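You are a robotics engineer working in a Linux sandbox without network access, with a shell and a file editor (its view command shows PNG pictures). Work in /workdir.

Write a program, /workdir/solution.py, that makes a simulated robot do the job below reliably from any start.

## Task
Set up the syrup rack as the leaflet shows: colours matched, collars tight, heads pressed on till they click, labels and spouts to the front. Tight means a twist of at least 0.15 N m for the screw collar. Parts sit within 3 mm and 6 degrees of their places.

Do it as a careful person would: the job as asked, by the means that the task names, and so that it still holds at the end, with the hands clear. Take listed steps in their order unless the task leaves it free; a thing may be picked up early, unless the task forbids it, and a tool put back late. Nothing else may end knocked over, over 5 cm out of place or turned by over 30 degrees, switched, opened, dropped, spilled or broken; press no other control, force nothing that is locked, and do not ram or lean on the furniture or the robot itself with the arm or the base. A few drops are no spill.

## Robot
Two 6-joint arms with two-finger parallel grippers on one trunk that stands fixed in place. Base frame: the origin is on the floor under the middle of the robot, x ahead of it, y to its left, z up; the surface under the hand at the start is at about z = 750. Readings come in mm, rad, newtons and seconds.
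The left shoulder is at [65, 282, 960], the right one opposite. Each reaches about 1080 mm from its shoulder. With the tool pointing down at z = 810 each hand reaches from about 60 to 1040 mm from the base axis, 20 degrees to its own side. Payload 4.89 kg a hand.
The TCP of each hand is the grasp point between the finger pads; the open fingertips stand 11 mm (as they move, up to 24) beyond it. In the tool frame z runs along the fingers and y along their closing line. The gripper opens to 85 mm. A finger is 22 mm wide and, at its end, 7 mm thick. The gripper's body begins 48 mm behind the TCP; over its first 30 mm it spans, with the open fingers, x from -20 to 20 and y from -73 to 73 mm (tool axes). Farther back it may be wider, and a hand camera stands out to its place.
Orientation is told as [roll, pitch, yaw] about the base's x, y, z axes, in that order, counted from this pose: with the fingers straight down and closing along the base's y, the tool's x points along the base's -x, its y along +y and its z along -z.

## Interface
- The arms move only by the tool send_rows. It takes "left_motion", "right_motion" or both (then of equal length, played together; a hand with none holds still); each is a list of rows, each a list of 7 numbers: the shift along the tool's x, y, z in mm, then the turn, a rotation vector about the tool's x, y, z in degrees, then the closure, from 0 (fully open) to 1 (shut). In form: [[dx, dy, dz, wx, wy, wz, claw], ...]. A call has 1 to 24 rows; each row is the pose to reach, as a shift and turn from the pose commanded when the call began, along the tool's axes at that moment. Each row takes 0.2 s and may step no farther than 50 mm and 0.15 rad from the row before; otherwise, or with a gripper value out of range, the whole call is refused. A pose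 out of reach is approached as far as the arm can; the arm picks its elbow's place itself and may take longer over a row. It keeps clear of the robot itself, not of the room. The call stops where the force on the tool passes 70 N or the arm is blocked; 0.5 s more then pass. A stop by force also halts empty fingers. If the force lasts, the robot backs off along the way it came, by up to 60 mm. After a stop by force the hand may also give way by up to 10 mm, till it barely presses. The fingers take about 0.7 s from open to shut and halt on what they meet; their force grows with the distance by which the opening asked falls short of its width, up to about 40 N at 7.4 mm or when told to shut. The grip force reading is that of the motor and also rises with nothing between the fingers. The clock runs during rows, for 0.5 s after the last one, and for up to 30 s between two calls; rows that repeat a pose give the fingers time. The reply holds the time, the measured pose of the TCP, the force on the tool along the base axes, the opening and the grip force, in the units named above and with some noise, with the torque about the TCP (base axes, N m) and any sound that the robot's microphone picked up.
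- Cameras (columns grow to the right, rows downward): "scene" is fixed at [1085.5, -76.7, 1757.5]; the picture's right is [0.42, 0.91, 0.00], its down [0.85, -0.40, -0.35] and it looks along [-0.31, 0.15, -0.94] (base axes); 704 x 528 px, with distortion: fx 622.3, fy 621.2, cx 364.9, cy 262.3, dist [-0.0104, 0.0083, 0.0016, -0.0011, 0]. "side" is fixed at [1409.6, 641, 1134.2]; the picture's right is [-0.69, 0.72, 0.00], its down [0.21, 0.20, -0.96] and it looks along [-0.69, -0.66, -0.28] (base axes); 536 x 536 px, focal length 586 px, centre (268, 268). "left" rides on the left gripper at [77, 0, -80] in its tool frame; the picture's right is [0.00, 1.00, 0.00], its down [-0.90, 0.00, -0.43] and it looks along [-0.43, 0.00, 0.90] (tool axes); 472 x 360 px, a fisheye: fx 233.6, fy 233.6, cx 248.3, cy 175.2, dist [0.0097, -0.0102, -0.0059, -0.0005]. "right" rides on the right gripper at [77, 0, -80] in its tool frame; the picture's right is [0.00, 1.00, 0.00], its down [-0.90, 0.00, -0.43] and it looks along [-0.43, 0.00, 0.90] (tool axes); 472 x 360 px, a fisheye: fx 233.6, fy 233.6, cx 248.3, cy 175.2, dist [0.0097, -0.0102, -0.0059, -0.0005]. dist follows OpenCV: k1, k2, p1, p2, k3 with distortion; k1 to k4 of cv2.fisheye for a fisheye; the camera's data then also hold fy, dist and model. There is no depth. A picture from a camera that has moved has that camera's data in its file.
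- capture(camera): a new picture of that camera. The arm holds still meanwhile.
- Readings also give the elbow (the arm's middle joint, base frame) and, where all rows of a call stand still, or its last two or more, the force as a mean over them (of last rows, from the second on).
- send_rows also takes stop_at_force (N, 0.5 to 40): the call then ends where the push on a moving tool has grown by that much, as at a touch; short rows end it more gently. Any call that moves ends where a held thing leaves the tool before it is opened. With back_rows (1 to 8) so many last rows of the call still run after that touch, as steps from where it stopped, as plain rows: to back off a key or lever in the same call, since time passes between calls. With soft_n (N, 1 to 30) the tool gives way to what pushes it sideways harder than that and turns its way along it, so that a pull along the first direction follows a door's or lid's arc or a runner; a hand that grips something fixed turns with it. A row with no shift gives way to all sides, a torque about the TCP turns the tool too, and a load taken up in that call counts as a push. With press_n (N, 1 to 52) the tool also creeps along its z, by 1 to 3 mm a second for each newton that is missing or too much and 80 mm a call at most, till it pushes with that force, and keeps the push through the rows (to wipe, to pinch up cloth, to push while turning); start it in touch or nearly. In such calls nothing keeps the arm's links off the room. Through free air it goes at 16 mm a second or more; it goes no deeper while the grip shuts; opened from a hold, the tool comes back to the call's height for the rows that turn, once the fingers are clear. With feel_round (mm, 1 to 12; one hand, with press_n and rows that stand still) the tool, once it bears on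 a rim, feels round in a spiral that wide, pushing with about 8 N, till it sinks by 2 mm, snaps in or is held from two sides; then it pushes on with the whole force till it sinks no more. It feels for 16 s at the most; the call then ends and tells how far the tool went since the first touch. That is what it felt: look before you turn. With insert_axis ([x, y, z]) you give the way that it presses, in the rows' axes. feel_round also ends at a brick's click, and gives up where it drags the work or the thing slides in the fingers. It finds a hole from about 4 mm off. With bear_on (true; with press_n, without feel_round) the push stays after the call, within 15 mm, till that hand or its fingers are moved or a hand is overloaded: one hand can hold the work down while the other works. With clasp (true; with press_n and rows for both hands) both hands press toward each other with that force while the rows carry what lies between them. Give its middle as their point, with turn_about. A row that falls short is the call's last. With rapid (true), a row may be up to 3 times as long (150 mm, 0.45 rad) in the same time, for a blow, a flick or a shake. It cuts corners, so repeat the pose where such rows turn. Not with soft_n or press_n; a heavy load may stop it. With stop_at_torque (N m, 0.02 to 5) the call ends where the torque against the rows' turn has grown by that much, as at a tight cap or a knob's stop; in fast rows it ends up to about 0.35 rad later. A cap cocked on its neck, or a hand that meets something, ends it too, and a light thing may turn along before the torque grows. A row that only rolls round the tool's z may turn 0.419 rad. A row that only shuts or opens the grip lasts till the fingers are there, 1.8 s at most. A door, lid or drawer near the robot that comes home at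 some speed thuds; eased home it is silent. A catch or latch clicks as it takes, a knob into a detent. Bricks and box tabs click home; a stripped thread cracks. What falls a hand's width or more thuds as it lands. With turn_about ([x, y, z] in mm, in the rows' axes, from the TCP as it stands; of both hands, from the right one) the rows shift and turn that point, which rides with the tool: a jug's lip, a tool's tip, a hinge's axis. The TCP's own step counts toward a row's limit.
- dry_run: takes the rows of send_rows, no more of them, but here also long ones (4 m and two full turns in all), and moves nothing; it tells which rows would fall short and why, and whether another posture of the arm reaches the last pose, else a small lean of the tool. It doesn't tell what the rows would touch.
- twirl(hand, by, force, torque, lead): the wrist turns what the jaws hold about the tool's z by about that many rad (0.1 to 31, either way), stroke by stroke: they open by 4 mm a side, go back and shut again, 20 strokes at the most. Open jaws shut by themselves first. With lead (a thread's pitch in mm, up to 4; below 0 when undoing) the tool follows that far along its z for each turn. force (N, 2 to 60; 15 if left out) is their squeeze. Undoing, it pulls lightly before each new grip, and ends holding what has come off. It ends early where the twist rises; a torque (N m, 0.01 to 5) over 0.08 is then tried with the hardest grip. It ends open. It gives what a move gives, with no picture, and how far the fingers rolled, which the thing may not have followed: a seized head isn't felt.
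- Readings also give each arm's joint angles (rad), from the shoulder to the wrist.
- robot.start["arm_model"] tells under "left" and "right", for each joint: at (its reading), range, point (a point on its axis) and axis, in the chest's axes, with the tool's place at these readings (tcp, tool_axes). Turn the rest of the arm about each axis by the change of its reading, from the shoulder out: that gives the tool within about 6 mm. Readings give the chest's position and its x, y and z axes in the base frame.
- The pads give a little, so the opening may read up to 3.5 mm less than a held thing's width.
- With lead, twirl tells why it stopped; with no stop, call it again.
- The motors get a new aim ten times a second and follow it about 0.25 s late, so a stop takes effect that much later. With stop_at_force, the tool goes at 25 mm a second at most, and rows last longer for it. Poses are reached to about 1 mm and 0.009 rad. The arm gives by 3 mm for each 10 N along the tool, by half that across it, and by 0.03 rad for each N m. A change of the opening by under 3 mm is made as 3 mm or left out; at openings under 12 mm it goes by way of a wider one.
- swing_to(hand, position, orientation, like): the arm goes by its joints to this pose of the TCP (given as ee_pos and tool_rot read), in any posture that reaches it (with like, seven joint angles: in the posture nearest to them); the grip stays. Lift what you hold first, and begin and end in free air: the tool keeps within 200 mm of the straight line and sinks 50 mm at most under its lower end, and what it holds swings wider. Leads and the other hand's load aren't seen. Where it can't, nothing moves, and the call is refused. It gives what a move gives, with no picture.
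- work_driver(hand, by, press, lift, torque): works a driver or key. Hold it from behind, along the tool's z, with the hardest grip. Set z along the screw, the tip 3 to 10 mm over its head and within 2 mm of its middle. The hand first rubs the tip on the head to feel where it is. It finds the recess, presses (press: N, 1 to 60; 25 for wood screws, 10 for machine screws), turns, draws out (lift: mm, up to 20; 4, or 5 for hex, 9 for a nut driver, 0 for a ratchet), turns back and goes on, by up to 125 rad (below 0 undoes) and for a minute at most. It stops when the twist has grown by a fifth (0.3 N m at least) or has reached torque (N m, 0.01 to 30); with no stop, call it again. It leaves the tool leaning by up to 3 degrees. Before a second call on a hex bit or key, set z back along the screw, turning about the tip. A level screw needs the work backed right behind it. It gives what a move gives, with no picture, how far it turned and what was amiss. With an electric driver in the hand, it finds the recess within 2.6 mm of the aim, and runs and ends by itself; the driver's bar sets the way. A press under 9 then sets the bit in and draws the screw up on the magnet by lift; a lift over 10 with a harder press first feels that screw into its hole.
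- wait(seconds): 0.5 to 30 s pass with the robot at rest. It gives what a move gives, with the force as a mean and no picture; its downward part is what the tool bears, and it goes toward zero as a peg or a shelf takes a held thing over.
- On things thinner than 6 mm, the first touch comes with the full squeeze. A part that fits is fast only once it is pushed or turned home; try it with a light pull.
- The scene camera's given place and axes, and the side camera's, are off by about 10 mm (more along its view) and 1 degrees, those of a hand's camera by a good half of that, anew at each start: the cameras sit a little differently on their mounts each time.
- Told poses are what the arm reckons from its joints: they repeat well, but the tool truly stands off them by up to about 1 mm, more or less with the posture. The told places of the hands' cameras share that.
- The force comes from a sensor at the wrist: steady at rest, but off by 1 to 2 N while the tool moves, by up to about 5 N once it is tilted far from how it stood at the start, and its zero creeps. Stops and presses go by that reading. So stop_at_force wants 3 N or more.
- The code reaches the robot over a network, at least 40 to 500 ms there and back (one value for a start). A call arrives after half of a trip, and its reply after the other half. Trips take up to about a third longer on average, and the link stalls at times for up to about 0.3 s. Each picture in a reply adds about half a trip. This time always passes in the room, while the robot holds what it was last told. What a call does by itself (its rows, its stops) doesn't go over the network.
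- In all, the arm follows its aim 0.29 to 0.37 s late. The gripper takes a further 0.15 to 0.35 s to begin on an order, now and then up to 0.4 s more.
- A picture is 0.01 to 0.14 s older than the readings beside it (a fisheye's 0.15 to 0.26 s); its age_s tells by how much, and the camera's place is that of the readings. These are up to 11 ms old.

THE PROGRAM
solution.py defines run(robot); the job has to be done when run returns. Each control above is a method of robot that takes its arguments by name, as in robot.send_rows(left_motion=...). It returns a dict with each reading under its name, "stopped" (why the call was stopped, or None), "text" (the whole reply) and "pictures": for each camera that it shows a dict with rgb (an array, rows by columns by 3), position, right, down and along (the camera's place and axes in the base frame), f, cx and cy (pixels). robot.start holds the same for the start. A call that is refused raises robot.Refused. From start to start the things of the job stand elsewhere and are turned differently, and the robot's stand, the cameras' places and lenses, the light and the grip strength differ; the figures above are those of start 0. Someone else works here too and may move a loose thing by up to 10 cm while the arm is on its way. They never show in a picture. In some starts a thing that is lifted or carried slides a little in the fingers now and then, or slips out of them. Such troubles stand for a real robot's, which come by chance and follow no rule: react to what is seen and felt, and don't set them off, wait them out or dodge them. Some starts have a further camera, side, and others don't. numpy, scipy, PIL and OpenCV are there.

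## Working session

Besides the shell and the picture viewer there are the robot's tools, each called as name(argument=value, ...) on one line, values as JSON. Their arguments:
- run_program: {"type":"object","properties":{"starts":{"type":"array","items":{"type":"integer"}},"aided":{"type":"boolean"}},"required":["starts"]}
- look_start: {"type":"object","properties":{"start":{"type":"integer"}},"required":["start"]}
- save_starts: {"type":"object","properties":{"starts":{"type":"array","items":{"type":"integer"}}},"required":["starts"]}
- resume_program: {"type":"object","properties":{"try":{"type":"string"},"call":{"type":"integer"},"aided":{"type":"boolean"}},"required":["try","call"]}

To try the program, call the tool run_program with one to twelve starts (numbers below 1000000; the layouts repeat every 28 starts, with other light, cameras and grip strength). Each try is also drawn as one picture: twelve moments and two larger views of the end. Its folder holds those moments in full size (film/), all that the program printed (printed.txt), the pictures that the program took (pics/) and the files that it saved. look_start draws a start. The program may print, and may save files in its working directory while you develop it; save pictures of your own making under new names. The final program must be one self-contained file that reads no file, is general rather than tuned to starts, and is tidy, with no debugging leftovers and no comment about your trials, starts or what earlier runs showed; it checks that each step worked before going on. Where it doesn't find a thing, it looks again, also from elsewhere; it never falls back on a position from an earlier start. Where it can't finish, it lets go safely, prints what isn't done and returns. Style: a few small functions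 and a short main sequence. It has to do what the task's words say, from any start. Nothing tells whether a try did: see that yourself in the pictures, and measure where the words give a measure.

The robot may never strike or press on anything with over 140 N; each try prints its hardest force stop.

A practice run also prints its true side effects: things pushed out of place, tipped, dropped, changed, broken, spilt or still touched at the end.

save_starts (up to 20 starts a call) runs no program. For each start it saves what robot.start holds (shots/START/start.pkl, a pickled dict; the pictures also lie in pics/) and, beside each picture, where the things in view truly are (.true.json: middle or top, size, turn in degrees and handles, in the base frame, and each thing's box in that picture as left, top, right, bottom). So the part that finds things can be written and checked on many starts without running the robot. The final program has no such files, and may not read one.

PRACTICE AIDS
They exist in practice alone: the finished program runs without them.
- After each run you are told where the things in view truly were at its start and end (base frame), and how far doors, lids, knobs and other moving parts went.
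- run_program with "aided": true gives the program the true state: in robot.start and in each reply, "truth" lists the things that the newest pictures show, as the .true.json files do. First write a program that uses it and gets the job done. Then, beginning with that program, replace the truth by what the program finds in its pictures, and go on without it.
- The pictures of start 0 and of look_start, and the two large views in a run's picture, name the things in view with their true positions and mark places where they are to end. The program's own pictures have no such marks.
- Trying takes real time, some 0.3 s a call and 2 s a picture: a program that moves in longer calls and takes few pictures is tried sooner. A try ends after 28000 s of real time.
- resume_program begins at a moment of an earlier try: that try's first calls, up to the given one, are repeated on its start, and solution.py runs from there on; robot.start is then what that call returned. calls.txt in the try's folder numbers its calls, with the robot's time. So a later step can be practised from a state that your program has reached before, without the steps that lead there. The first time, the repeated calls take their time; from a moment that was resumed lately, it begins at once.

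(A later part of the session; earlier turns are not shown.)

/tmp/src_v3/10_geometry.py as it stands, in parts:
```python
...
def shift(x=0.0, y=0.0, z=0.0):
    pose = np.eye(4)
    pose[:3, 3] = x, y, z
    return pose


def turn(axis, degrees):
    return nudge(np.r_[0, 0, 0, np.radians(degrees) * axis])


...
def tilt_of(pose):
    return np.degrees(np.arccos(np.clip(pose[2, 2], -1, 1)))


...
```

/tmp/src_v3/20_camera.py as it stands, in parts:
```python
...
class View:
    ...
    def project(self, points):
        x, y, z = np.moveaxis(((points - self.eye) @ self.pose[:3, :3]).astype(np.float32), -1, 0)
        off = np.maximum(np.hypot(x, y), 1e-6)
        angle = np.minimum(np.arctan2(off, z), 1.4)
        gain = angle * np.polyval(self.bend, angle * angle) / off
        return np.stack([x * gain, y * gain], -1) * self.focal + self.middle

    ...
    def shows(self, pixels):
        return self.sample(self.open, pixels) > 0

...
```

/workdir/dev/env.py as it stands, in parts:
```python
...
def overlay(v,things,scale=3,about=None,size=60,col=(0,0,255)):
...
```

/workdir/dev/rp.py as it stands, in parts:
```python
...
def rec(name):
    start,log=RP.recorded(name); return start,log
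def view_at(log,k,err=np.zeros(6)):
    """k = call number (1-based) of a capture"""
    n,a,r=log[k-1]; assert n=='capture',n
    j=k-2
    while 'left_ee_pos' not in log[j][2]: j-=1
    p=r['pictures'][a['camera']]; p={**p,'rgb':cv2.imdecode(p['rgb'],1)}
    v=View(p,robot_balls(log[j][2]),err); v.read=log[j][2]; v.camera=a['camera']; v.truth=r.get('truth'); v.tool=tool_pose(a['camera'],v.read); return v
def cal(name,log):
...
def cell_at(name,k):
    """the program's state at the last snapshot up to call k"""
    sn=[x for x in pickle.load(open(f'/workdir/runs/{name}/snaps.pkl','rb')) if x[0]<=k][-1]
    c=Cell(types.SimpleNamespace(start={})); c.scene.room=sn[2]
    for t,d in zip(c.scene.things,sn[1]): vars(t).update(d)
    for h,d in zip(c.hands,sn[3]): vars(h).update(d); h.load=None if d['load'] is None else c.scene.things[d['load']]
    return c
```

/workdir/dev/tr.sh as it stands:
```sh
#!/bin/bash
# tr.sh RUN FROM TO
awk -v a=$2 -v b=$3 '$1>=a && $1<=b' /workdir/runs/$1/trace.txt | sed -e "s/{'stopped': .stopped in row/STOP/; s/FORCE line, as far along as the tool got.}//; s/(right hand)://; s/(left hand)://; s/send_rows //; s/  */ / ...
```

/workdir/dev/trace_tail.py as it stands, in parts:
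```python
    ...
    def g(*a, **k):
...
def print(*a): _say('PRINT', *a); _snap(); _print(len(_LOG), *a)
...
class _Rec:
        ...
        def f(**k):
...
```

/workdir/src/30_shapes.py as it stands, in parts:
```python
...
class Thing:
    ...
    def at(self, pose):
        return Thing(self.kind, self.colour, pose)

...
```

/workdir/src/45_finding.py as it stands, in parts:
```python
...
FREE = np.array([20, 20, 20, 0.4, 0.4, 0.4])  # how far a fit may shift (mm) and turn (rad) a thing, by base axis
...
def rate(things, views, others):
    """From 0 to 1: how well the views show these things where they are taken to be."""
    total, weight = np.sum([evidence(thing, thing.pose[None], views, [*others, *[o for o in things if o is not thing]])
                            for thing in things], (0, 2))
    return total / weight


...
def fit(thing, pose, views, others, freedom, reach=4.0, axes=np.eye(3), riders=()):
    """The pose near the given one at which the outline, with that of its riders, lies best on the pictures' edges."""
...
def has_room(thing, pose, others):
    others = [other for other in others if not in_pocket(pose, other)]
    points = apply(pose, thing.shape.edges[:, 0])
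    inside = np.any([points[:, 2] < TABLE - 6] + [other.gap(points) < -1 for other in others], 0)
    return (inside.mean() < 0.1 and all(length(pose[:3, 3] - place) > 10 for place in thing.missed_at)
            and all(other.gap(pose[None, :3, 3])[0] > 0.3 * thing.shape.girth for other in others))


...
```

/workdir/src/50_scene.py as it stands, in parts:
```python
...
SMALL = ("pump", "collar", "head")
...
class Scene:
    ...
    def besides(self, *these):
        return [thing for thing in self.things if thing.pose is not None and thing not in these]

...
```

run_program(starts=[128,114,129,140,142,143,145,147,150,151,155,159], aided=true)

```text
start 128: the program ran to its end; ended at 2007 s after 663 calls; force stops 0; side effects: none; picture: runs/021_start128/film.png
truly, at the start (base frame, mm): syrup rack middle [734.0, -29.0, 768.0], turned -141.0 degrees; vanilla flask middle [850.0, -297.0, 825.0], turned 103.0 degrees; cream pump middle [645.0, 260.0, 840.0], turned 90.0 degrees; caramel flask middle [611.0, -297.0, 825.0], turned -151.0 degrees; orange pump middle [645.0, 332.0, 840.0], turned 90.0 degrees; mint flask middle [716.0, -264.0, 825.0], turned 115.0 degrees; green pump middle [645.0, 188.0, 840.0], turned 90.0 degrees; screw collar middle [815.0, 188.0, 766.0], turned 90.0 degrees; cream pump head middle [724.0, 339.0, 768.0], turned 46.0 degrees; screw collar middle [815.0, 260.0, 766.0], turned 90.0 degrees; orange pump head middle [744.0, 188.0, 768.0], turned 90.0 degrees; screw collar middle [805.0, 344.0, 766.0], turned 10.0 degrees; green pump head middle [744.0, 260.0, 768.0], turned 90.0 degrees; narrow draining board middle [717.0, -288.0, 753.0], turned 87.0 degrees; coffee cup middle [416.0, 290.0, 784.0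], turned -180.0 degrees; leaflet middle [454.0, -29.0, 883.0], turned 91.0 degrees
truly, at the end (base frame, mm): syrup rack middle [733.0, -30.0, 768.0], turned -141.0 degrees; vanilla flask middle [790.0, 16.0, 827.0], turned -142.0 degrees; cream pump middle [576.0, -460.0, 759.0], turned 19.0 degrees; caramel flask middle [734.0, -30.0, 827.0], turned -140.0 degrees; orange pump middle [733.0, -30.0, 858.0], turned -75.0 degrees; mint flask middle [678.0, -75.0, 827.0], turned -141.0 degrees; green pump middle [677.0, -75.0, 858.0], turned -58.0 degrees; screw collar middle [678.0, -75.0, 892.0], turned 89.0 degrees; cream pump head middle [645.0, 473.0, 762.0], turned 4.0 degrees; screw collar middle [521.0, 285.0, 760.0], turned -123.0 degrees; orange pump head middle [725.0, -19.0, 939.0], turned -143.0 degrees; screw collar middle [734.0, -30.0, 892.0], turned 41.0 degrees; green pump head middle [669.0, -65.0, 939.0], turned -143.0 degrees; saucer middle [466.0, 474.0, 761.0], turned -102.0 degrees; wooden tray middle [380.0, -422.0, 757.0], turned 94.0 degrees; coffee cup middle [416.0, 290.0, 784.0], turned -180.0 degrees
117 the cream pump slipped out of the fingers
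143 the cream pump has to be taken anew
162 the cream pump has to be taken anew
179 the cream pump has to be taken anew
195 the cream pump has to be taken anew
205 the fingers did not get the collar
219 the cream pump has to be taken anew
219 no hand has a free grip on the cream pump
256 the cream pump has to be taken anew
287 the cream pump has to be taken anew
307 the right hand can't reach where it has to go
307 the right hand can't reach where it has to go
349 Not done: the cream set, from its pump on.
537 the orange head slipped out of the fingers
577 the orange head has to be taken anew

start 114: the program ran to its end; ended at 1938 s after 475 calls; force stops 0; side effects: none; picture: runs/021_start114/film.png
truly, at the start (base frame, mm): syrup rack middle [725.0, 120.0, 768.0], turned -151.0 degrees; vanilla flask middle [718.0, -178.0, 825.0], turned 66.0 degrees; cream pump middle [645.0, 360.0, 840.0], turned 90.0 degrees; caramel flask middle [596.0, -136.0, 825.0], turned 58.0 degrees; orange pump middle [645.0, 432.0, 840.0], turned 90.0 degrees; mint flask middle [721.0, -88.0, 825.0], turned -16.0 degrees; green pump middle [645.0, 288.0, 840.0], turned 90.0 degrees; screw collar middle [815.0, 288.0, 766.0], turned 90.0 degrees; cream pump head middle [744.0, 432.0, 768.0], turned 90.0 degrees; screw collar middle [815.0, 360.0, 766.0], turned 90.0 degrees; orange pump head middle [744.0, 288.0, 768.0], turned 90.0 degrees; screw collar middle [815.0, 432.0, 766.0], turned 90.0 degrees; green pump head middle [741.0, 366.0, 768.0], turned -147.0 degrees; coffee cup middle [468.0, 383.0, 784.0], turned 177.0 degrees; leaflet middle [440.0, 100.0, 883.0], turned 90.0 degrees; wide draining board middle [730.0, 360.0, 814.0], turned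 90.0 degrees
truly, at the end (base frame, mm): syrup rack middle [676.0, 97.0, 768.0], turned -151.0 degrees; vanilla flask middle [739.0, 132.0, 827.0], turned -151.0 degrees; cream pump middle [739.0, 132.0, 858.0], turned -74.0 degrees; caramel flask middle [676.0, 97.0, 827.0], turned -151.0 degrees; orange pump middle [676.0, 97.0, 858.0], turned -49.0 degrees; mint flask middle [613.0, 60.0, 827.0], turned -151.0 degrees; green pump middle [613.0, 59.0, 858.0], turned 56.0 degrees; screw collar middle [613.0, 59.0, 908.0], turned 20.0 degrees; cream pump head middle [733.0, 144.0, 939.0], turned -151.0 degrees; screw collar middle [676.0, 97.0, 892.0], turned 102.0 degrees; orange pump head middle [669.0, 109.0, 939.0], turned -150.0 degrees; screw collar middle [739.0, 132.0, 892.0], turned 105.0 degrees; green pump head middle [739.0, 366.0, 768.0], turned -147.0 degrees; coffee cup middle [468.0, 383.0, 784.0], turned 177.0 degrees; saucer middle [486.0, 570.0, 761.0], turned -68.0 degrees; cloth napkin middle [285.0, 429.0, 752.0], its own corners [[236.0, 490.0, 751.0], [230.0, 476.0, 753.0], [235.0, 478.0, 753.0], [236.0, 483.0, 755.0]], 28% lying open
230 the collar slipped out of the fingers
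383 Not done: the green set, from its collar on.
427 the orange head slipped out of the fingers

start 129: the program ran to its end; ended at 1964 s after 775 calls; force stops 0; side effects: none; picture: runs/021_start129/film.png
truly, at the start (base frame, mm): syrup rack middle [778.0, -39.0, 768.0], turned -166.0 degrees; vanilla flask middle [854.0, -260.0, 825.0], turned -142.0 degrees; cream pump middle [695.0, 210.0, 840.0], turned 90.0 degrees; caramel flask middle [686.0, -243.0, 825.0], turned -54.0 degrees; orange pump middle [695.0, 282.0, 840.0], turned 90.0 degrees; mint flask middle [767.0, -237.0, 825.0], turned -1.0 degrees; green pump middle [695.0, 138.0, 840.0], turned 90.0 degrees; screw collar middle [875.0, 136.0, 766.0], turned 127.0 degrees; cream pump head middle [794.0, 282.0, 768.0], turned 90.0 degrees; screw collar middle [865.0, 210.0, 766.0], turned 90.0 degrees; orange pump head middle [794.0, 138.0, 768.0], turned 90.0 degrees; screw collar middle [865.0, 282.0, 766.0], turned 90.0 degrees; green pump head middle [792.0, 198.0, 768.0], turned -46.0 degrees; coffee cup middle [490.0, 237.0, 784.0], turned -174.0 degrees; narrow draining board middle [762.0, -276.0, 753.0], turned 86.0 degrees; wide draining board middle [780.0, 210.0, 814.0], turned 90.0 degrees
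truly, at the end (base frame, mm): syrup rack middle [731.0, -12.0, 768.0], turned -166.0 degrees; vanilla flask middle [802.0, 5.0, 827.0], turned -165.0 degrees; cream pump middle [802.0, 6.0, 858.0], turned 109.0 degrees; caramel flask middle [732.0, -13.0, 827.0], turned -167.0 degrees; orange pump middle [731.0, -13.0, 858.0], turned -91.0 degrees; mint flask middle [661.0, -29.0, 827.0], turned -166.0 degrees; green pump middle [661.0, -29.0, 858.0], turned -78.0 degrees; screw collar middle [802.0, 5.0, 892.0], turned 125.0 degrees; cream pump head middle [798.0, 19.0, 939.0], turned -164.0 degrees; screw collar middle [732.0, -13.0, 892.0], turned 116.0 degrees; orange pump head middle [728.0, 0.0, 939.0], turned -166.0 degrees; screw collar middle [661.0, -29.0, 892.0], turned 109.0 degrees; green pump head middle [796.0, 436.0, 759.0], turned 24.0 degrees; wooden tray middle [458.0, -446.0, 757.0], turned 82.0 degrees; saucer middle [523.0, 417.0, 761.0], turned -96.0 degrees
107 the rack is not where it was
348 the left hand fell short of its aim
383 the orange head slipped out of the fingers
408 the orange head has to be taken anew
439 the orange head has to be taken anew
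494 the green head slipped out of the fingers
517 the green head has to be taken anew
543 the green head has to be taken anew
569 the green head has to be taken anew
591 the fingers did not get the green head
616 the green head has to be taken anew
643 the green head has to be taken anew
670 the green head has to be taken anew
696 the green head has to be taken anew
723 the green head has to be taken anew
750 the green head has to be taken anew
773 the green head slipped out of the fingers
773 Not done: the green set, from its head on.

start 140: the program ran to its end; ended at 2967 s after 1180 calls; force stops 0; side effects: none; picture: runs/021_start140/film.png
truly, at the start (base frame, mm): syrup rack middle [838.0, -17.0, 768.0], turned 161.0 degrees; vanilla flask middle [895.0, -273.0, 825.0], turned 0.0 degrees; cream pump middle [745.0, 260.0, 840.0], turned 90.0 degrees; caramel flask middle [638.0, -237.0, 817.0], turned 85.0 degrees; orange pump middle [745.0, 332.0, 840.0], turned 90.0 degrees; mint flask middle [809.0, -236.0, 825.0], turned 16.0 degrees; green pump middle [745.0, 188.0, 840.0], turned 90.0 degrees; screw collar middle [915.0, 188.0, 766.0], turned 90.0 degrees; cream pump head middle [844.0, 332.0, 768.0], turned 90.0 degrees; screw collar middle [915.0, 260.0, 766.0], turned 90.0 degrees; orange pump head middle [844.0, 188.0, 768.0], turned 90.0 degrees; screw collar middle [915.0, 332.0, 766.0], turned 90.0 degrees; green pump head middle [844.0, 260.0, 768.0], turned 90.0 degrees; coffee cup middle [520.0, 289.0, 784.0], turned 178.0 degrees; leaflet middle [546.0, -7.0, 883.0], turned 89.0 degrees; wide draining board middle [830.0, 260.0, 814.0], turned 90.0 degrees
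truly, at the end (base frame, mm): syrup rack middle [768.0, -32.0, 768.0], turned -127.0 degrees; vanilla flask middle [811.0, 25.0, 827.0], turned -128.0 degrees; cream pump middle [782.0, 128.0, 760.0], turned 98.0 degrees; caramel flask middle [768.0, -33.0, 827.0], turned -126.0 degrees; orange pump middle [768.0, -33.0, 858.0], turned -32.0 degrees; mint flask middle [725.0, -90.0, 827.0], turned -127.0 degrees; green pump middle [725.0, -90.0, 858.0], turned -20.0 degrees; screw collar middle [725.0, -90.0, 892.0], turned 131.0 degrees; cream pump head middle [623.0, 288.0, 762.0], turned 1.0 degrees; screw collar middle [768.0, -33.0, 892.0], turned 125.0 degrees; orange pump head middle [806.0, 517.0, 760.0], turned 31.0 degrees; screw collar middle [811.0, 25.0, 892.0], turned 154.0 degrees; green pump head middle [714.0, -82.0, 939.0], turned -128.0 degrees; saucer middle [567.0, 452.0, 761.0], turned -73.0 degrees; wooden tray middle [518.0, -391.0, 757.0], turned 91.0 degrees; cloth napkin middle [385.0, 329.0, 752.0], its own corners [[336.0, 390.0, 751.0], [330.0, 376.0, 753.0], [335.0, 378.0, 753.0], [336.0, 383.0, 755.0]], 28% lying open
166 the cream pump slipped out of the fingers
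233 the cream pump has to be taken anew
240 the fingers did not get the cream head
257 the cream pump has to be taken anew
257 no hand has a free grip on the cream pump
378 the orange pump is not where it was
560 there is nothing under the cream head
581 there is nothing under the cream head
602 there is nothing under the cream head
622 there is nothing under the cream head
643 there is nothing under the cream head
664 there is nothing under the cream head
685 there is nothing under the cream head
706 there is nothing under the cream head
727 there is nothing under the cream head
748 there is nothing under the cream head
768 there is nothing under the cream head
789 there is nothing under the cream head
832 the fingers did not get the orange head
870 the orange head slipped out of the fingers
897 the orange head has to be taken anew
925 the orange head has to be taken anew
948 the fingers did not get the orange head
976 the orange head has to be taken anew
1002 the orange head has to be taken anew
1029 the orange head has to be taken anew
1050 the orange head slipped out of the fingers
1090 the orange head has to be taken anew
1110 the fingers did not get the orange head
1137 the orange head has to be taken anew
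1178 Not done: the orange set, from its head on.
1178 Not done: the cream set, from its head on.

start 142: the program ran to its end; ended at 2178 s after 843 calls; force stops 0; side effects: none; picture: runs/021_start142/film.png
truly, at the start (base frame, mm): syrup rack middle [725.0, 120.0, 768.0], turned -151.0 degrees; vanilla flask middle [718.0, -178.0, 825.0], turned 66.0 degrees; cream pump middle [645.0, 360.0, 840.0], turned 90.0 degrees; caramel flask middle [596.0, -136.0, 825.0], turned 58.0 degrees; orange pump middle [645.0, 432.0, 840.0], turned 90.0 degrees; mint flask middle [721.0, -88.0, 825.0], turned -16.0 degrees; green pump middle [645.0, 288.0, 840.0], turned 90.0 degrees; screw collar middle [815.0, 288.0, 766.0], turned 90.0 degrees; cream pump head middle [744.0, 432.0, 768.0], turned 90.0 degrees; screw collar middle [815.0, 360.0, 766.0], turned 90.0 degrees; orange pump head middle [744.0, 288.0, 768.0], turned 90.0 degrees; screw collar middle [815.0, 432.0, 766.0], turned 90.0 degrees; green pump head middle [741.0, 366.0, 768.0], turned -147.0 degrees; wide draining board middle [730.0, 360.0, 814.0], turned 90.0 degrees; leaflet middle [440.0, 100.0, 883.0], turned 90.0 degrees; coffee cup middle [468.0, 383.0, 784.0], turned 177.0 degrees
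truly, at the end (base frame, mm): syrup rack middle [707.0, 50.0, 768.0], turned -152.0 degrees; vanilla flask middle [770.0, 83.0, 827.0], turned -153.0 degrees; cream pump middle [703.0, 127.0, 780.0], turned -145.0 degrees; caramel flask middle [708.0, 49.0, 827.0], turned -151.0 degrees; orange pump middle [708.0, 49.0, 858.0], turned -35.0 degrees; mint flask middle [643.0, 15.0, 827.0], turned -152.0 degrees; green pump middle [643.0, 15.0, 858.0], turned -58.0 degrees; screw collar middle [643.0, 15.0, 892.0], turned 83.0 degrees; cream pump head middle [642.0, -278.0, 760.0], turned -5.0 degrees; screw collar middle [708.0, 49.0, 892.0], turned 99.0 degrees; orange pump head middle [702.0, 61.0, 939.0], turned -152.0 degrees; screw collar middle [770.0, 83.0, 892.0], turned 117.0 degrees; green pump head middle [637.0, 28.0, 939.0], turned -154.0 degrees; coffee cup middle [468.0, 383.0, 784.0], turned 177.0 degrees; saucer middle [486.0, 570.0, 761.0], turned -68.0 degrees; cloth napkin middle [285.0, 429.0, 752.0], its own corners [[236.0, 490.0, 751.0], [230.0, 476.0, 753.0], [235.0, 478.0, 753.0], [236.0, 483.0, 755.0]], 28% lying open
48 the fingers did not get the rack
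71 the cream flask slipped out of the fingers
145 the cream pump slipped out of the fingers
347 the collar slipped out of the fingers
434 the cream head slipped out of the fingers
462 the cream head slipped out of the fingers
489 the cream head has to be taken anew
517 there is nothing under the cream head
538 there is nothing under the cream head
559 there is nothing under the cream head
580 there is nothing under the cream head
601 there is nothing under the cream head
621 there is nothing under the cream head
642 there is nothing under the cream head
663 there is nothing under the cream head
684 there is nothing under the cream head
714 the orange head slipped out of the fingers
758 the orange head has to be taken anew
841 Not done: the cream set, from its head on.

start 143: the program ran to its end; ended at 5027 s after 1540 calls; force stops 0; side effects: none; picture: runs/021_start143/film.png
truly, at the start (base frame, mm): syrup rack middle [769.0, -99.0, 768.0], turned 17.0 degrees; vanilla flask middle [817.0, -289.0, 825.0], turned 167.0 degrees; cream pump middle [695.0, 160.0, 840.0], turned 90.0 degrees; caramel flask middle [696.0, -478.0, 775.0], turned -88.0 degrees; orange pump middle [695.0, 232.0, 840.0], turned 90.0 degrees; mint flask middle [798.0, -487.0, 775.0], turned 98.0 degrees; green pump middle [695.0, 88.0, 840.0], turned 90.0 degrees; screw collar middle [865.0, 88.0, 766.0], turned 90.0 degrees; cream pump head middle [794.0, 232.0, 768.0], turned 90.0 degrees; screw collar middle [865.0, 160.0, 766.0], turned 90.0 degrees; orange pump head middle [794.0, 88.0, 768.0], turned 90.0 degrees; screw collar middle [865.0, 232.0, 766.0], turned 90.0 degrees; green pump head middle [804.0, 179.0, 768.0], turned 175.0 degrees; leaflet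 middle [503.0, -125.0, 883.0], turned 93.0 degrees; saucer middle [523.0, 362.0, 761.0], turned -95.0 degrees; coffee cup middle [476.0, 185.0, 784.0], turned -175.0 degrees
truly, at the end (base frame, mm): syrup rack middle [728.0, -85.0, 768.0], turned 47.0 degrees; vanilla flask middle [679.0, -137.0, 827.0], turned 48.0 degrees; cream pump middle [679.0, -138.0, 858.0], turned 140.0 degrees; caramel flask middle [729.0, -84.0, 827.0], turned 47.0 degrees; orange pump middle [730.0, -84.0, 858.0], turned 119.0 degrees; mint flask middle [777.0, -33.0, 827.0], turned 47.0 degrees; green pump middle [777.0, -33.0, 858.0], turned 133.0 degrees; screw collar middle [729.0, -84.0, 892.0], turned -53.0 degrees; cream pump head middle [840.0, 338.0, 762.0], turned -144.0 degrees; screw collar middle [679.0, -137.0, 892.0], turned -54.0 degrees; orange pump head middle [740.0, -93.0, 939.0], turned 48.0 degrees; screw collar middle [777.0, -33.0, 892.0], turned -75.0 degrees; green pump head middle [787.0, -42.0, 939.0], turned 46.0 degrees; wooden tray middle [417.0, -513.0, 757.0], turned 93.0 degrees; saucer middle [523.0, 362.0, 761.0], turned -95.0 degrees
208 the green pump is not where it was
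345 the green flask is not where it was
393 the cream head slipped out of the fingers
471 the cream head is nowhere to be seen
552 no hand has a free grip on the cream head
640 no hand has a free grip on the cream head
730 no hand has a free grip on the cream head
829 the cream head is nowhere to be seen
931 no hand has a free grip on the cream head
1023 no hand has a free grip on the cream head
1124 no hand has a free grip on the cream head
1216 no hand has a free grip on the cream head
1319 no hand has a free grip on the cream head
1403 no hand has a free grip on the cream head
1416 the orange head slipped out of the fingers
1455 the orange head did not stay on its stem
1538 Not done: the cream set, from its head on.

start 145: the program ran to its end; ended at 2182 s after 932 calls; force stops 0; side effects: none; picture: runs/021_start145/film.png
truly, at the start (base frame, mm): syrup rack middle [710.0, -82.0, 768.0], turned -134.0 degrees; vanilla flask middle [848.0, -245.0, 825.0], turned 168.0 degrees; cream pump middle [645.0, 210.0, 840.0], turned 90.0 degrees; caramel flask middle [629.0, -342.0, 825.0], turned -99.0 degrees; orange pump middle [645.0, 282.0, 840.0], turned 90.0 degrees; mint flask middle [728.0, -276.0, 825.0], turned -17.0 degrees; green pump middle [645.0, 138.0, 840.0], turned 90.0 degrees; screw collar middle [815.0, 138.0, 766.0], turned 90.0 degrees; cream pump head middle [744.0, 282.0, 768.0], turned 90.0 degrees; screw collar middle [832.0, 209.0, 766.0], turned 12.0 degrees; orange pump head middle [744.0, 138.0, 768.0], turned 90.0 degrees; screw collar middle [815.0, 282.0, 766.0], turned 90.0 degrees; green pump head middle [718.0, 221.0, 768.0], turned 52.0 degrees; wide draining board middle [730.0, 210.0, 814.0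], turned 90.0 degrees; coffee cup middle [389.0, 236.0, 784.0], turned -176.0 degrees; leaflet middle [455.0, -72.0, 883.0], turned 88.0 degrees
truly, at the end (base frame, mm): syrup rack middle [710.0, -82.0, 768.0], turned -134.0 degrees; vanilla flask middle [761.0, -31.0, 827.0], turned -134.0 degrees; cream pump middle [761.0, -31.0, 858.0], turned -42.0 degrees; caramel flask middle [711.0, -82.0, 827.0], turned -133.0 degrees; orange pump middle [711.0, -82.0, 858.0], turned -48.0 degrees; mint flask middle [660.0, -134.0, 827.0], turned -133.0 degrees; green pump middle [660.0, -134.0, 858.0], turned -54.0 degrees; screw collar middle [660.0, -134.0, 892.0], turned 134.0 degrees; cream pump head middle [751.0, -21.0, 939.0], turned -133.0 degrees; screw collar middle [761.0, -31.0, 892.0], turned 35.0 degrees; orange pump head middle [701.0, -73.0, 939.0], turned -134.0 degrees; screw collar middle [711.0, -82.0, 892.0], turned 121.0 degrees; green pump head middle [650.0, -124.0, 939.0], turned -135.0 degrees; saucer middle [415.0, 428.0, 761.0], turned -83.0 degrees; wooden tray middle [381.0, -471.0, 757.0], turned 93.0 degrees; coffee cup middle [389.0, 236.0, 784.0], turned -176.0 degrees
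361 the cream head slipped out of the fingers
387 the cream head has to be taken anew
549 the cream head does not go into its place
573 the cream flask is not where it was
643 the orange head slipped out of the fingers
669 the orange head has to be taken anew
728 the green head has shifted
741 the green head slipped out of the fingers
762 the fingers did not get the green head
793 the green head slipped out of the fingers
830 the green head has to be taken anew
858 the green head has to be taken anew
890 the green head has to be taken anew

start 147: the program ran to its end; ended at 2442 s after 897 calls; force stops 1, the hardest at 70 N; side effects: none; picture: runs/021_start147/film.png
truly, at the start (base frame, mm): syrup rack middle [791.0, 74.0, 768.0], turned 90.0 degrees; vanilla flask middle [894.0, -173.0, 825.0], turned 54.0 degrees; cream pump middle [695.0, 360.0, 840.0], turned 90.0 degrees; caramel flask middle [675.0, -193.0, 825.0], turned -90.0 degrees; orange pump middle [695.0, 432.0, 840.0], turned 90.0 degrees; mint flask middle [729.0, -286.0, 775.0], turned 69.0 degrees; green pump middle [695.0, 288.0, 840.0], turned 90.0 degrees; screw collar middle [865.0, 288.0, 766.0], turned 90.0 degrees; cream pump head middle [790.0, 448.0, 768.0], turned -140.0 degrees; screw collar middle [865.0, 360.0, 766.0], turned 90.0 degrees; orange pump head middle [794.0, 288.0, 768.0], turned 90.0 degrees; screw collar middle [877.0, 437.0, 766.0], turned 35.0 degrees; green pump head middle [799.0, 364.0, 768.0], turned -45.0 degrees; coffee cup middle [459.0, 388.0, 784.0], turned -178.0 degrees; leaflet middle [513.0, 104.0, 883.0], turned 91.0 degrees; wide draining board middle [780.0, 360.0, 814.0], turned 90.0 degrees
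truly, at the end (base frame, mm): 
159 the cream pump slipped out of the fingers
173 the green head is not where it was
180 the fingers did not get the orange head
197 the cream pump has to be taken anew
213 the cream pump has to be taken anew
228 the cream pump has to be taken anew
244 the cream pump has to be taken anew
244 no hand has a free grip on the cream pump
256 no hand has a free grip on the cream pump
268 no hand has a free grip on the cream pump
279 no hand has a free grip on the cream pump
291 no hand has a free grip on the cream pump
326 Not done: the cream set, from its pump on.
348 the collar slipped out of the fingers
364 the fingers did not get the collar
384 the fingers did not get the collar
399 the fingers did not get the collar
417 the fingers did not get the collar
433 the fingers did not get the collar
450 the fingers did not get the collar
468 the fingers did not get the collar
486 the fingers did not get the collar
510 the collar has to be taken anew
535 the collar has to be taken anew
560 the collar has to be taken anew
579 the collar slipped out of the fingers
629 the collar is nowhere to be seen
681 the collar is nowhere to be seen
724 the collar is nowhere to be seen
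774 the collar is nowhere to be seen
827 no hand has a free grip on the collar
838 no hand has a free grip on the collar
850 no hand has a free grip on the collar
861 no hand has a free grip on the collar
872 no hand has a free grip on the collar
884 no hand has a free grip on the collar
895 no hand has a free grip on the collar
895 Not done: the orange set, from its collar on.
895 Not done: the green set, from its collar on.

start 150: the program ran to its end; ended at 2335 s after 830 calls; force stops 0; side effects: none; picture: runs/021_start150/film.png
truly, at the start (base frame, mm): syrup rack middle [850.0, 93.0, 768.0], turned 37.0 degrees; vanilla flask middle [923.0, -77.0, 823.0], turned 141.0 degrees; cream pump middle [745.0, 360.0, 840.0], turned 90.0 degrees; caramel flask middle [959.0, -187.0, 825.0], turned -99.0 degrees; orange pump middle [745.0, 432.0, 840.0], turned 90.0 degrees; mint flask middle [827.0, -287.0, 775.0], turned -177.0 degrees; green pump middle [745.0, 288.0, 840.0], turned 90.0 degrees; screw collar middle [915.0, 288.0, 766.0], turned 90.0 degrees; cream pump head middle [844.0, 432.0, 768.0], turned 90.0 degrees; screw collar middle [915.0, 360.0, 766.0], turned 90.0 degrees; orange pump head middle [844.0, 288.0, 768.0], turned 90.0 degrees; screw collar middle [915.0, 432.0, 766.0], turned 90.0 degrees; green pump head middle [836.0, 354.0, 768.0], turned -22.0 degrees; coffee cup middle [518.0, 380.0, 784.0], turned -179.0 degrees; wooden tray middle [521.0, -309.0, 757.0], turned 93.0 degrees; leaflet middle [571.0, 99.0, 883.0], turned 88.0 degrees
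truly, at the end (base frame, mm): syrup rack middle [739.0, 60.0, 768.0], turned 91.0 degrees; vanilla flask middle [923.0, -77.0, 823.0], turned 141.0 degrees; cream pump middle [746.0, 360.0, 840.0], turned 90.0 degrees; caramel flask middle [739.0, 59.0, 827.0], turned 92.0 degrees; orange pump middle [739.0, 59.0, 858.0], turned -157.0 degrees; mint flask middle [737.0, 132.0, 827.0], turned 92.0 degrees; green pump middle [737.0, 132.0, 858.0], turned 172.0 degrees; screw collar middle [737.0, 132.0, 892.0], turned 1.0 degrees; cream pump head middle [845.0, 432.0, 768.0], turned 90.0 degrees; screw collar middle [739.0, 59.0, 892.0], turned -13.0 degrees; orange pump head middle [752.0, 59.0, 939.0], turned 92.0 degrees; screw collar middle [916.0, 432.0, 766.0], turned 90.0 degrees; green pump head middle [751.0, 132.0, 939.0], turned 92.0 degrees; saucer middle [521.0, 566.0, 761.0], turned -62.0 degrees; coffee cup middle [518.0, 380.0, 784.0], turned -179.0 degrees; cloth napkin middle [385.0, 429.0, 752.0], its own corners [[336.0, 490.0, 751.0], [330.0, 476.0, 753.0], [335.0, 478.0, 753.0], [336.0, 483.0, 755.0]], 28% lying open
49 the fingers did not get the cream flask
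142 no hand has a free grip on the cream flask
154 no hand has a free grip on the cream flask
165 no hand has a free grip on the cream flask
176 no hand has a free grip on the cream flask
187 no hand has a free grip on the cream flask
215 the cream flask is not where it was
228 no hand has a free grip on the cream flask
278 no hand has a free grip on the cream flask
295 the cream flask is not where it was
346 no hand has a free grip on the cream flask
382 the rack slipped out of the fingers
419 no hand has a free grip on the cream flask
431 no hand has a free grip on the cream flask
442 no hand has a free grip on the cream flask
547 the cream flask is not where it was
561 no hand has a free grip on the cream flask
577 the right hand fell short of its aim
578 the right hand fell short of its aim
579 the right hand fell short of its aim
580 the right hand fell short of its aim
581 the right hand fell short of its aim
582 the right hand fell short of its aim
583 the right hand fell short of its aim
619 Not done: the cream set, from its flask on.
732 the orange head slipped out of the fingers
759 the orange head has to be taken anew

start 151: the program ran to its end; ended at 2597 s after 895 calls; force stops 0; side effects: syrup head vanilla on the floor; picture: runs/021_start151/film.png
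truly, at the start (base frame, mm): syrup rack middle [728.0, -5.0, 768.0], turned 88.0 degrees; vanilla flask middle [814.0, -247.0, 825.0], turned 93.0 degrees; cream pump middle [645.0, 260.0, 840.0], turned 90.0 degrees; caramel flask middle [736.0, -318.0, 824.0], turned 125.0 degrees; orange pump middle [645.0, 332.0, 840.0], turned 90.0 degrees; mint flask middle [651.0, -116.0, 775.0], turned -152.0 degrees; green pump middle [645.0, 188.0, 840.0], turned 90.0 degrees; screw collar middle [815.0, 188.0, 766.0], turned 90.0 degrees; cream pump head middle [732.0, 331.0, 768.0], turned 128.0 degrees; screw collar middle [815.0, 260.0, 766.0], turned 90.0 degrees; orange pump head middle [744.0, 188.0, 768.0], turned 90.0 degrees; screw collar middle [815.0, 332.0, 766.0], turned 90.0 degrees; green pump head middle [744.0, 260.0, 768.0], turned 90.0 degrees; narrow draining board middle [724.0, -251.0, 753.0], turned 93.0 degrees; wide draining board middle [730.0, 260.0, 814.0], turned 90.0 degrees; leaflet middle [453.0, -15.0, 883.0], turned 89.0 degrees
truly, at the end (base frame, mm): syrup rack middle [728.0, -5.0, 768.0], turned 88.0 degrees; vanilla flask middle [726.0, -78.0, 827.0], turned 88.0 degrees; cream pump middle [725.0, -77.0, 858.0], turned -175.0 degrees; caramel flask middle [728.0, -5.0, 827.0], turned 88.0 degrees; orange pump middle [728.0, -6.0, 858.0], turned -173.0 degrees; mint flask middle [732.0, 67.0, 827.0], turned 89.0 degrees; green pump middle [732.0, 66.0, 858.0], turned -171.0 degrees; screw collar middle [732.0, 67.0, 892.0], turned -21.0 degrees; cream pump head middle [664.0, 151.0, 12.0], turned -158.0 degrees; screw collar middle [728.0, -5.0, 892.0], turned -20.0 degrees; orange pump head middle [742.0, -6.0, 939.0],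 turned 87.0 degrees; screw collar middle [726.0, -78.0, 892.0], turned -24.0 degrees; green pump head middle [746.0, 66.0, 939.0], turned 87.0 degrees; saucer middle [462.0, 462.0, 761.0], turned -69.0 degrees; wooden tray middle [404.0, -405.0, 757.0], turned 94.0 degrees; coffee cup middle [426.0, 283.0, 784.0], turned 179.0 degrees
398 the cream head has to be taken anew
422 the cream head slipped out of the fingers
501 the cream head is not where it was
544 the cream head is nowhere to be seen
599 the cream head is nowhere to be seen
681 the cream head is not where it was
721 no hand has a free grip on the cream head
732 no hand has a free grip on the cream head
743 no hand has a free grip on the cream head
754 no hand has a free grip on the cream head
765 no hand has a free grip on the cream head
776 no hand has a free grip on the cream head
826 the green head slipped out of the fingers
855 the green head has to be taken anew
893 Not done: the cream set, from its head on.

start 155: the program ran to its end; ended at 2104 s after 736 calls; force stops 0; side effects: none; picture: runs/021_start155/film.png
truly, at the start (base frame, mm): syrup rack middle [700.0, -23.0, 768.0], turned -7.0 degrees; vanilla flask middle [688.0, -104.0, 797.0], turned -97.0 degrees; cream pump middle [645.0, 260.0, 840.0], turned 90.0 degrees; caramel flask middle [623.0, -274.0, 825.0], turned 69.0 degrees; orange pump middle [645.0, 332.0, 840.0], turned 90.0 degrees; mint flask middle [718.0, -273.0, 825.0], turned -156.0 degrees; green pump middle [645.0, 188.0, 840.0], turned 90.0 degrees; screw collar middle [815.0, 188.0, 766.0], turned 90.0 degrees; cream pump head middle [744.0, 332.0, 768.0], turned 90.0 degrees; screw collar middle [815.0, 260.0, 766.0], turned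 90.0 degrees; orange pump head middle [744.0, 188.0, 768.0], turned 90.0 degrees; screw collar middle [815.0, 332.0, 766.0], turned 90.0 degrees; green pump head middle [744.0, 260.0, 768.0], turned 90.0 degrees; wide draining board middle [730.0, 260.0, 814.0], turned 90.0 degrees; leaflet middle [440.0, 0.0, 883.0], turned 90.0 degrees; coffee cup middle [419.0, 292.0, 784.0], turned 177.0 degrees
truly, at the end (base frame, mm): syrup rack middle [700.0, -23.0, 768.0], turned -7.0 degrees; vanilla flask middle [629.0, -15.0, 827.0], turned -6.0 degrees; cream pump middle [629.0, -15.0, 858.0], turned 88.0 degrees; caramel flask middle [699.0, -24.0, 827.0], turned -7.0 degrees; orange pump middle [699.0, -23.0, 858.0], turned 80.0 degrees; mint flask middle [771.0, -33.0, 827.0], turned -6.0 degrees; green pump middle [771.0, -33.0, 858.0], turned 81.0 degrees; screw collar middle [771.0, -33.0, 892.0], turned -119.0 degrees; cream pump head middle [627.0, -28.0, 939.0], turned -8.0 degrees; screw collar middle [629.0, -15.0, 892.0], turned -43.0 degrees; orange pump head middle [697.0, -37.0, 939.0], turned -7.0 degrees; screw collar middle [699.0, -24.0, 892.0], turned -55.0 degrees; green pump head middle [769.0, -47.0, 939.0], turned -6.0 degrees; saucer middle [423.0, 447.0, 761.0], turned -60.0 degrees; wooden tray middle [418.0, -409.0, 757.0], turned 83.0 degrees; coffee cup middle [419.0, 292.0, 784.0], turned 177.0 degrees
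287 the cream head slipped out of the fingers
341 the cream head has to be taken anew
434 the cream head has to be taken anew
484 the orange head slipped out of the fingers
520 the orange head has to be taken anew
542 the fingers did not get the orange head
567 there is nothing under the orange head
588 the orange head has to be taken anew
608 the fingers did not get the orange head
636 the orange head has to be taken anew
663 the orange head has to be taken anew

start 159: the program ran to its end; ended at 1444 s after 557 calls; force stops 0; side effects: none; picture: runs/021_start159/film.png
truly, at the start (base frame, mm): syrup rack middle [721.0, -2.0, 768.0], turned -47.0 degrees; vanilla flask middle [808.0, -230.0, 825.0], turned 87.0 degrees; cream pump middle [645.0, 260.0, 840.0], turned 90.0 degrees; caramel flask middle [665.0, -304.0, 825.0], turned 48.0 degrees; orange pump middle [645.0, 332.0, 840.0], turned 90.0 degrees; mint flask middle [788.0, -156.0, 785.0], turned 128.0 degrees; green pump middle [645.0, 188.0, 840.0], turned 90.0 degrees; screw collar middle [815.0, 188.0, 766.0], turned 90.0 degrees; cream pump head middle [744.0, 332.0, 768.0], turned 90.0 degrees; screw collar middle [815.0, 260.0, 766.0], turned 90.0 degrees; orange pump head middle [744.0, 188.0, 768.0], turned 90.0 degrees; screw collar middle [815.0, 332.0, 766.0], turned 90.0 degrees; green pump head middle [744.0, 260.0, 768.0], turned 90.0 degrees; narrow draining board middle [713.0, -261.0, 753.0], turned 86.0 degrees; leaflet middle [447.0, -19.0, 883.0], turned 89.0 degrees; coffee cup middle [452.0, 283.0, 784.0], turned -176.0 degrees
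truly, at the end (base frame, mm): syrup rack middle [721.0, -2.0, 768.0], turned -47.0 degrees; vanilla flask middle [672.0, 50.0, 827.0], turned -47.0 degrees; cream pump middle [673.0, 50.0, 858.0], turned 48.0 degrees; caramel flask middle [722.0, -2.0, 827.0], turned -47.0 degrees; orange pump middle [722.0, -2.0, 858.0], turned 59.0 degrees; mint flask middle [771.0, -54.0, 827.0], turned -47.0 degrees; green pump middle [771.0, -54.0, 858.0], turned 40.0 degrees; screw collar middle [771.0, -54.0, 892.0], turned -157.0 degrees; cream pump head middle [663.0, 40.0, 939.0], turned -44.0 degrees; screw collar middle [672.0, 50.0, 892.0], turned -157.0 degrees; orange pump head middle [712.0, -11.0, 939.0], turned -47.0 degrees; screw collar middle [722.0, -2.0, 892.0], turned -153.0 degrees; green pump head middle [761.0, -63.0, 939.0], turned -46.0 degrees; saucer middle [421.0, 460.0, 761.0], turned -101.0 degrees; wooden tray middle [381.0, -410.0, 757.0], turned 88.0 degrees; coffee cup middle [452.0, 283.0, 784.0], turned -176.0 degrees
52 the fingers did not get the green flask
291 the cream head slipped out of the fingers
320 the cream head has to be taken anew
371 the orange head slipped out of the fingers
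396 the orange head has to be taken anew
427 the orange head has to be taken anew
488 the green head slipped out of the fingers
515 the green head has to be taken anew
```

```bash
cd /workdir && dev/tr.sh 021_start150 30 145 200 | grep -v -E 'board|leaflet|collar|pump|head' | head -50
```

```text
 33 locate rack -> (850.8 92.5 767.5 h37.0 t0.0) 0.59 None UNSURE FACES? 
 33 adopt rack (850.8 92.5 767.5 h37.0 t0.0) -> (850.8 92.5 767.5 h37.0 t0.0) FACES? err[ 0.8 -0.5 -0.5] h37.0 t0
 33 find rack -> 0.59 (850.8 92.5 767.5 h37.0 t0.0) FACES? err[ 0.8 -0.5 -0.5] h37.0 t0
 33 locate green flask -> (828.4 -287.0 773.7 h6.5 t90.1) 0.46 None UNSURE FACES? 
 33 adopt green flask (828.4 -287.0 773.7 h6.5 t90.1) -> (828.4 -287.0 773.7 h6.5 t90.1) FACES? err[ 1.4 0. -1.3] h-177.0 t90
 33 find green flask -> 0.46 (828.4 -287.0 773.7 h6.5 t90.1) FACES? err[ 1.4 0. -1.3] h-177.0 t90
 33 locate orange flask -> (959.9 -186.5 825.7 h80.8 t0.9) 0.53 None UNSURE FACES? 
 33 adopt orange flask (959.9 -186.5 825.7 h80.8 t0.9) -> (959.7 -186.6 824.7 h80.9 t0.0) FACES? err[ 0.7 0.4 -0.3] h-99.0 t0
 33 find orange flask -> 0.53 (959.7 -186.6 824.7 h80.9 t0.0) FACES? err[ 0.7 0.4 -0.3] h-99.0 t0
 33 locate cream flask -> (546.2 388.7 827.2 h-41.1 t40.3) 0.38 None UNSURE FACES? 
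 33 adopt cream flask (546.2 388.7 827.2 h-41.1 t40.3) -> (546.2 388.7 827.2 h-41.1 t40.3) FACES? err[-376.8 465.7 4.2] h141.0 t10
 33 find cream flask -> 0.38 (546.2 388.7 827.2 h-41.1 t40.3) FACES? err[-376.8 465.7 4.2] h141.0 t10
 39 find_front rack -> (850.8 92.5 767.5 h37.0 t0.0) err[ 0.8 -0.5 -0.5] h37.0 t0
 39 find_front green flask -> (828.4 -287.0 773.7 h-177.1 t90.1) err[ 1.4 0. -1.3] h-177.0 t90
 39 find_front orange flask -> (959.7 -186.6 824.7 h-99.1 t0.0) err[ 0.7 0.4 -0.3] h-99.0 t0
 39 find_front cream flask -> (546.2 388.7 827.2 h52.9 t40.3) FACES? err[-376.8 465.7 4.2] h141.0 t10
 39 right_flask cream
 39 stand_aside cream flask
 39 plan cream flask -> left (0.0 0.0 32.0 h-90.0 t135.0) (620.0 410.0 818.7 h0.0 t0.0) (546.2 388.7 827.2 h52.9 t40.3) FACES? err[-376.8 465.7 4.2] h141.0 t10
 42 confirm [cream flask+0] -> 0.39 (546.2 388.7 827.2 h52.9 t40.3) FACES? err[-376.8 465.7 4.2] h141.0 t10
 49 fetch cream flask -> (546.2 388.7 827.2 h52.9 t40.3) UNSURE FACES? err[-376.8 465.7 4.2] h141.0 t10
 49 PRINT the fingers did not get the cream flask
 49 right_flask cream
 61 locate cream flask True -> (538.0 346.5 815.1 h61.1 t2.2) 0.31 (546.2 388.7 827.2 h52.9 t40.3) UNSURE FACES? err[-376.8 465.7 4.2] h141.0 t10
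 61 locate cream flask True -> (632.2 236.5 770.5 h140.4 t93.4) 0.51 (546.2 388.7 827.2 h52.9 t40.3) UNSURE FACES? err[-376.8 465.7 4.2] h141.0 t10
 73 locate cream flask True -> (644.0 228.1 829.4 h38.7 t5.2) 0.20 (546.2 388.7 827.2 h52.9 t40.3) UNSURE FACES? err[-376.8 465.7 4.2] h141.0 t10
 88 locate cream flask True -> (621.9 282.5 806.0 h-91.5 t28.4) 0.62 (546.2 388.7 827.2 h52.9 t40.3) UNSURE FACES? err[-376.8 465.7 4.2] h141.0 t10
 99 locate cream flask True -> (602.3 278.7 815.1 h86.5 t5.6) 0.39 (546.2 388.7 827.2 h52.9 t40.3) UNSURE FACES? err[-376.8 465.7 4.2] h141.0 t10
115 locate cream flask True -> (628.9 238.2 775.7 h-166.9 t89.2) 0.62 (546.2 388.7 827.2 h52.9 t40.3) UNSURE FACES? err[-376.8 465.7 4.2] h141.0 t10
128 locate cream flask True -> (645.1 237.3 769.4 h177.3 t89.9) 0.68 (546.2 388.7 827.2 h52.9 t40.3) UNSURE FACES? err[-376.8 465.7 4.2] h141.0 t10
128 adopt cream flask (645.1 237.3 769.4 h177.3 t89.9) -> (645.1 237.3 769.4 h177.3 t89.9) FACES? err[-277.9 314.3 -53.6] h141.0 t10
128 find_front cream flask -> (645.1 237.3 769.4 h177.3 t89.9) FACES? err[-277.9 314.3 -53.6] h141.0 t10
128 stand_aside cream flask
128 plan cream flask -> (645.1 237.3 769.4 h177.3 t89.9) FACES? err[-277.9 314.3 -53.6] h141.0 t10
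128 fetch cream flask -> (645.1 237.3 769.4 h177.3 t89.9) FACES? err[-277.9 314.3 -53.6] h141.0 t10
128 plan cream flask -> (645.1 237.3 769.4 h177.3 t89.9) FACES? err[-277.9 314.3 -53.6] h141.0 t10
128 fetch cream flask -> (645.1 237.3 769.4 h177.3 t89.9) FACES? err[-277.9 314.3 -53.6] h141.0 t10
135 set_down left (620.0 460.0 762.5 h0.0 t0.0)
140 lower left (620.0 460.0 762.5 h0.0 t0.0) 30 14 -> 0.40 (620.3 460.1 762.9 h0.2 t0.3) err[-223.6 158.1 -5.2] h90.0 t0
142 right_flask cream
142 stand_aside cream flask
142 plan cream flask -> (645.1 237.3 769.4 h177.3 t89.9) FACES? err[-277.9 314.3 -53.6] h141.0 t10
142 fetch cream flask -> (645.1 237.3 769.4 h177.3 t89.9) FACES? err[-277.9 314.3 -53.6] h141.0 t10
142 plan cream flask -> (645.1 237.3 769.4 h177.3 t89.9) FACES? err[-277.9 314.3 -53.6] h141.0 t10
142 fetch cream flask -> (645.1 237.3 769.4 h177.3 t89.9) FACES? err[-277.9 314.3 -53.6] h141.0 t10
142 PRINT no hand has a free grip on the cream flask
142 right_flask cream
```

```bash
cd /workdir && dev/tr.sh 021_start114 305 383 190 | head -40
```

```text
307 lower left (610.9 59.4 891.5 h-91.2 t0.3) 18.66 5.50 -> 15.76 (611.6 59.4 907.3 h-91.2 t0.3) err[ -0.4 -0.6 -63.7] h111.0 t180
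310 lower left (613.3 59.4 891.5 h-91.2 t0.3) 18.66 5.50 -> 15.76 (613.2 59.4 907.3 h-91.2 t0.3) err[ 1.2 -0.6 -63.7] h111.0 t180
313 confirm [green flask+2] -> 0.42 (612.7 59.1 896.5 h-92.2 t0.0) err[ -0.3 -0.9 -11.5] h111.0 t180
313 fit_collar green
313 tighten_collar collar green
315 confirm [green flask+2] -> 0.40 (612.7 59.2 896.5 h-92.1 t0.0) err[ -0.3 -0.8 -11.5] h111.0 t180
317 * twirl {'hand': 'left', 'by': 18, 'force': 20, 'torque': 0.28, 'lead': 3} [612.8, 59.7, 914.0] F [0.7, -0.5, -0.2] T [0.11, 0.07, 0.0] w 50.9 {'fingers rolled': 15.882, 'strokes': 6}
320 confirm [green flask+2] -> 0.38 (613.3 59.1 896.5 h-152.5 t0.0) err[ -0.7 -0.9 -11.5] h-76.0 t180
320 fit_collar green
320 tighten_collar collar green
322 confirm [green flask+2] -> 0.41 (613.4 59.3 896.5 h-151.8 t0.0) err[ -0.6 -0.7 -11.5] h-76.0 t180
324 * twirl {'hand': 'left', 'by': 18, 'force': 20, 'torque': 0.28, 'lead': 3} [613.6, 60.7, 914.4] F [0.5, -0.5, -0.7] T [0.11, 0.06, -0.01] w 51.5 {'fingers rolled': 15.882, 'strokes': 6}
327 confirm [green flask+2] -> 0.38 (612.9 58.9 896.5 h-150.9 t0.0) err[ -0.1 -1.1 -11.5] h94.0 t180
327 fit_collar green
327 tighten_collar collar green
329 confirm [green flask+2] -> 0.40 (613.2 59.0 896.5 h-149.8 t0.0) err[ 0.2 -1. -11.5] h94.0 t180
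331 * twirl {'hand': 'left', 'by': 18, 'force': 20, 'torque': 0.28, 'lead': 3} [613.4, 59.3, 913.3] F [0.4, -0.3, -0.8] T [0.07, 0.05, -0.01] w 50.9 {'fingers rolled': 15.882, 'strokes': 6}
334 confirm [green flask+2] -> 0.38 (612.8 58.7 896.5 h-153.2 t0.0) err[ -0.2 -0.3 -11.5] h-98.0 t180
334 fit_collar green
334 tighten_collar collar green
336 confirm [green flask+2] -> 0.40 (613.1 58.9 896.5 h-151.3 t0.0) err[ 0.1 -0.1 -11.5] h-98.0 t180
338 * twirl {'hand': 'left', 'by': 18, 'force': 20, 'torque': 0.28, 'lead': 3} [613.2, 59.0, 913.8] F [0.5, -0.7, -0.7] T [0.13, 0.06, 0.0] w 50.9 {'fingers rolled': 15.882, 'strokes': 6}
341 confirm [green flask+2] -> 0.39 (613.0 59.0 896.5 h-152.9 t0.0) err[ -1. -0. -11.5] h75.0 t180
341 fit_collar green
341 tighten_collar collar green
343 confirm [green flask+2] -> 0.40 (613.2 59.0 896.5 h-151.2 t0.0) err[ -0.8 -0. -11.5] h75.0 t180
345 * twirl {'hand': 'left', 'by': 18, 'force': 20, 'torque': 0.28, 'lead': 3} [612.5, 59.7, 912.5] F [0.5, -1.1, -0.2] T [0.21, 0.08, -0.04] w 51.5 {'fingers rolled': 15.882, 'strokes': 6}
348 confirm [green flask+2] -> 0.36 (612.6 58.5 896.5 h-152.7 t0.0) err[ -0.4 -1.5 -11.5] h-114.0 t180
348 fit_collar green
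348 tighten_collar collar green
350 confirm [green flask+2] -> 0.39 (612.7 58.5 896.5 h-150.2 t0.0) err[ -0.3 -1.5 -11.5] h-114.0 t180
352 * twirl {'hand': 'left', 'by': 18, 'force': 20, 'torque': 0.28, 'lead': 3} [613.6, 58.3, 913.7] F [0.2, -1.1, -0.5] T [0.2, 0.03, -0.03] w 50.9 {'fingers rolled': 15.882, 'strokes': 6}
355 confirm [green flask+2] -> 0.37 (612.3 58.5 896.5 h-153.3 t0.0) err[ -0.7 -0.5 -11.5] h53.0 t180
355 fit_collar green
355 tighten_collar collar green
357 confirm [green flask+2] -> 0.40 (612.6 58.7 896.5 h-151.9 t0.0) err[ -0.4 -0.3 -11.5] h53.0 t180
359 * twirl {'hand': 'left', 'by': 18, 'force': 20, 'torque': 0.28, 'lead': 3} [613.4, 59.5, 914.3] F [0.6, -0.9, -0.8] T [0.17, 0.09, -0.04] w 50.9 {'fingers rolled': 15.882, 'strokes': 6}
362 confirm [green flask+2] -> 0.39 (613.1 59.0 896.5 h-152.9 t0.0) err[ 0.1 -1. -11.5] h-137.0 t180
362 fit_collar green
362 tighten_collar collar green
```

```bash
cd /workdir && cat > /tmp/t3.py <<'E'
exec(open('/workdir/dev/rp.py').read())
name='021_start150'; st,L=rec(name); E=cal(name,L)
ks=[j+1 for j in range(33) if L[j][0]=='capture']; vs=[view_at(L,j,E[L[j-1][1]['camera']]) for j in ks]
c=cell_at(name,39); sc=c.scene; f=sc.flasks['cream']; f.pose=None; f.failed_grips=[]; o=[t for t in sc.besides(f) if t.kind not in SMALL]
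best=[]
for hd in range(0,360,30):
    P=shift(923,-77,823)@turn(Z,hd)@turn(Y,10)@turn(Z,141-hd)
    Q=fit(f,P,vs,o,FREE,5); best.append((rate([f.at(Q)],vs,o),Q))
r,Q=max(best,key=lambda x:x[0]); print('%.2f'%r,tilt_of(Q),Q[:3,3], has_room(f,Q,o))
ims=[overlay(v,[f.at(Q)],2,Q[:3,3],70) for v in vs if v.shows(v.project(Q[None,:3,3]))[0]]
ims2=[]
for j in [j+1 for j in range(116,128) if L[j][0]=='capture']:
    v=view_at(L,j,E[L[j-1][1]['camera']]); g=cell_at(name,129).scene.flasks['cream']
    ims2.append(overlay(v,[g],2,g.place,70))
z=np.zeros_like(ims[0]); ims=(ims+[z]*10)[:10]; ims2=(ims2+[z]*5)[:5]
cv2.imwrite('/workdir/view/a.png',np.vstack([np.hstack(ims[:5]),np.hstack(ims[5:]),np.hstack(ims2)]))
E
python3 /tmp/t3.py
```

```text
0.49 9.35184186397597 [924.09 -76.28 823.74] True
```

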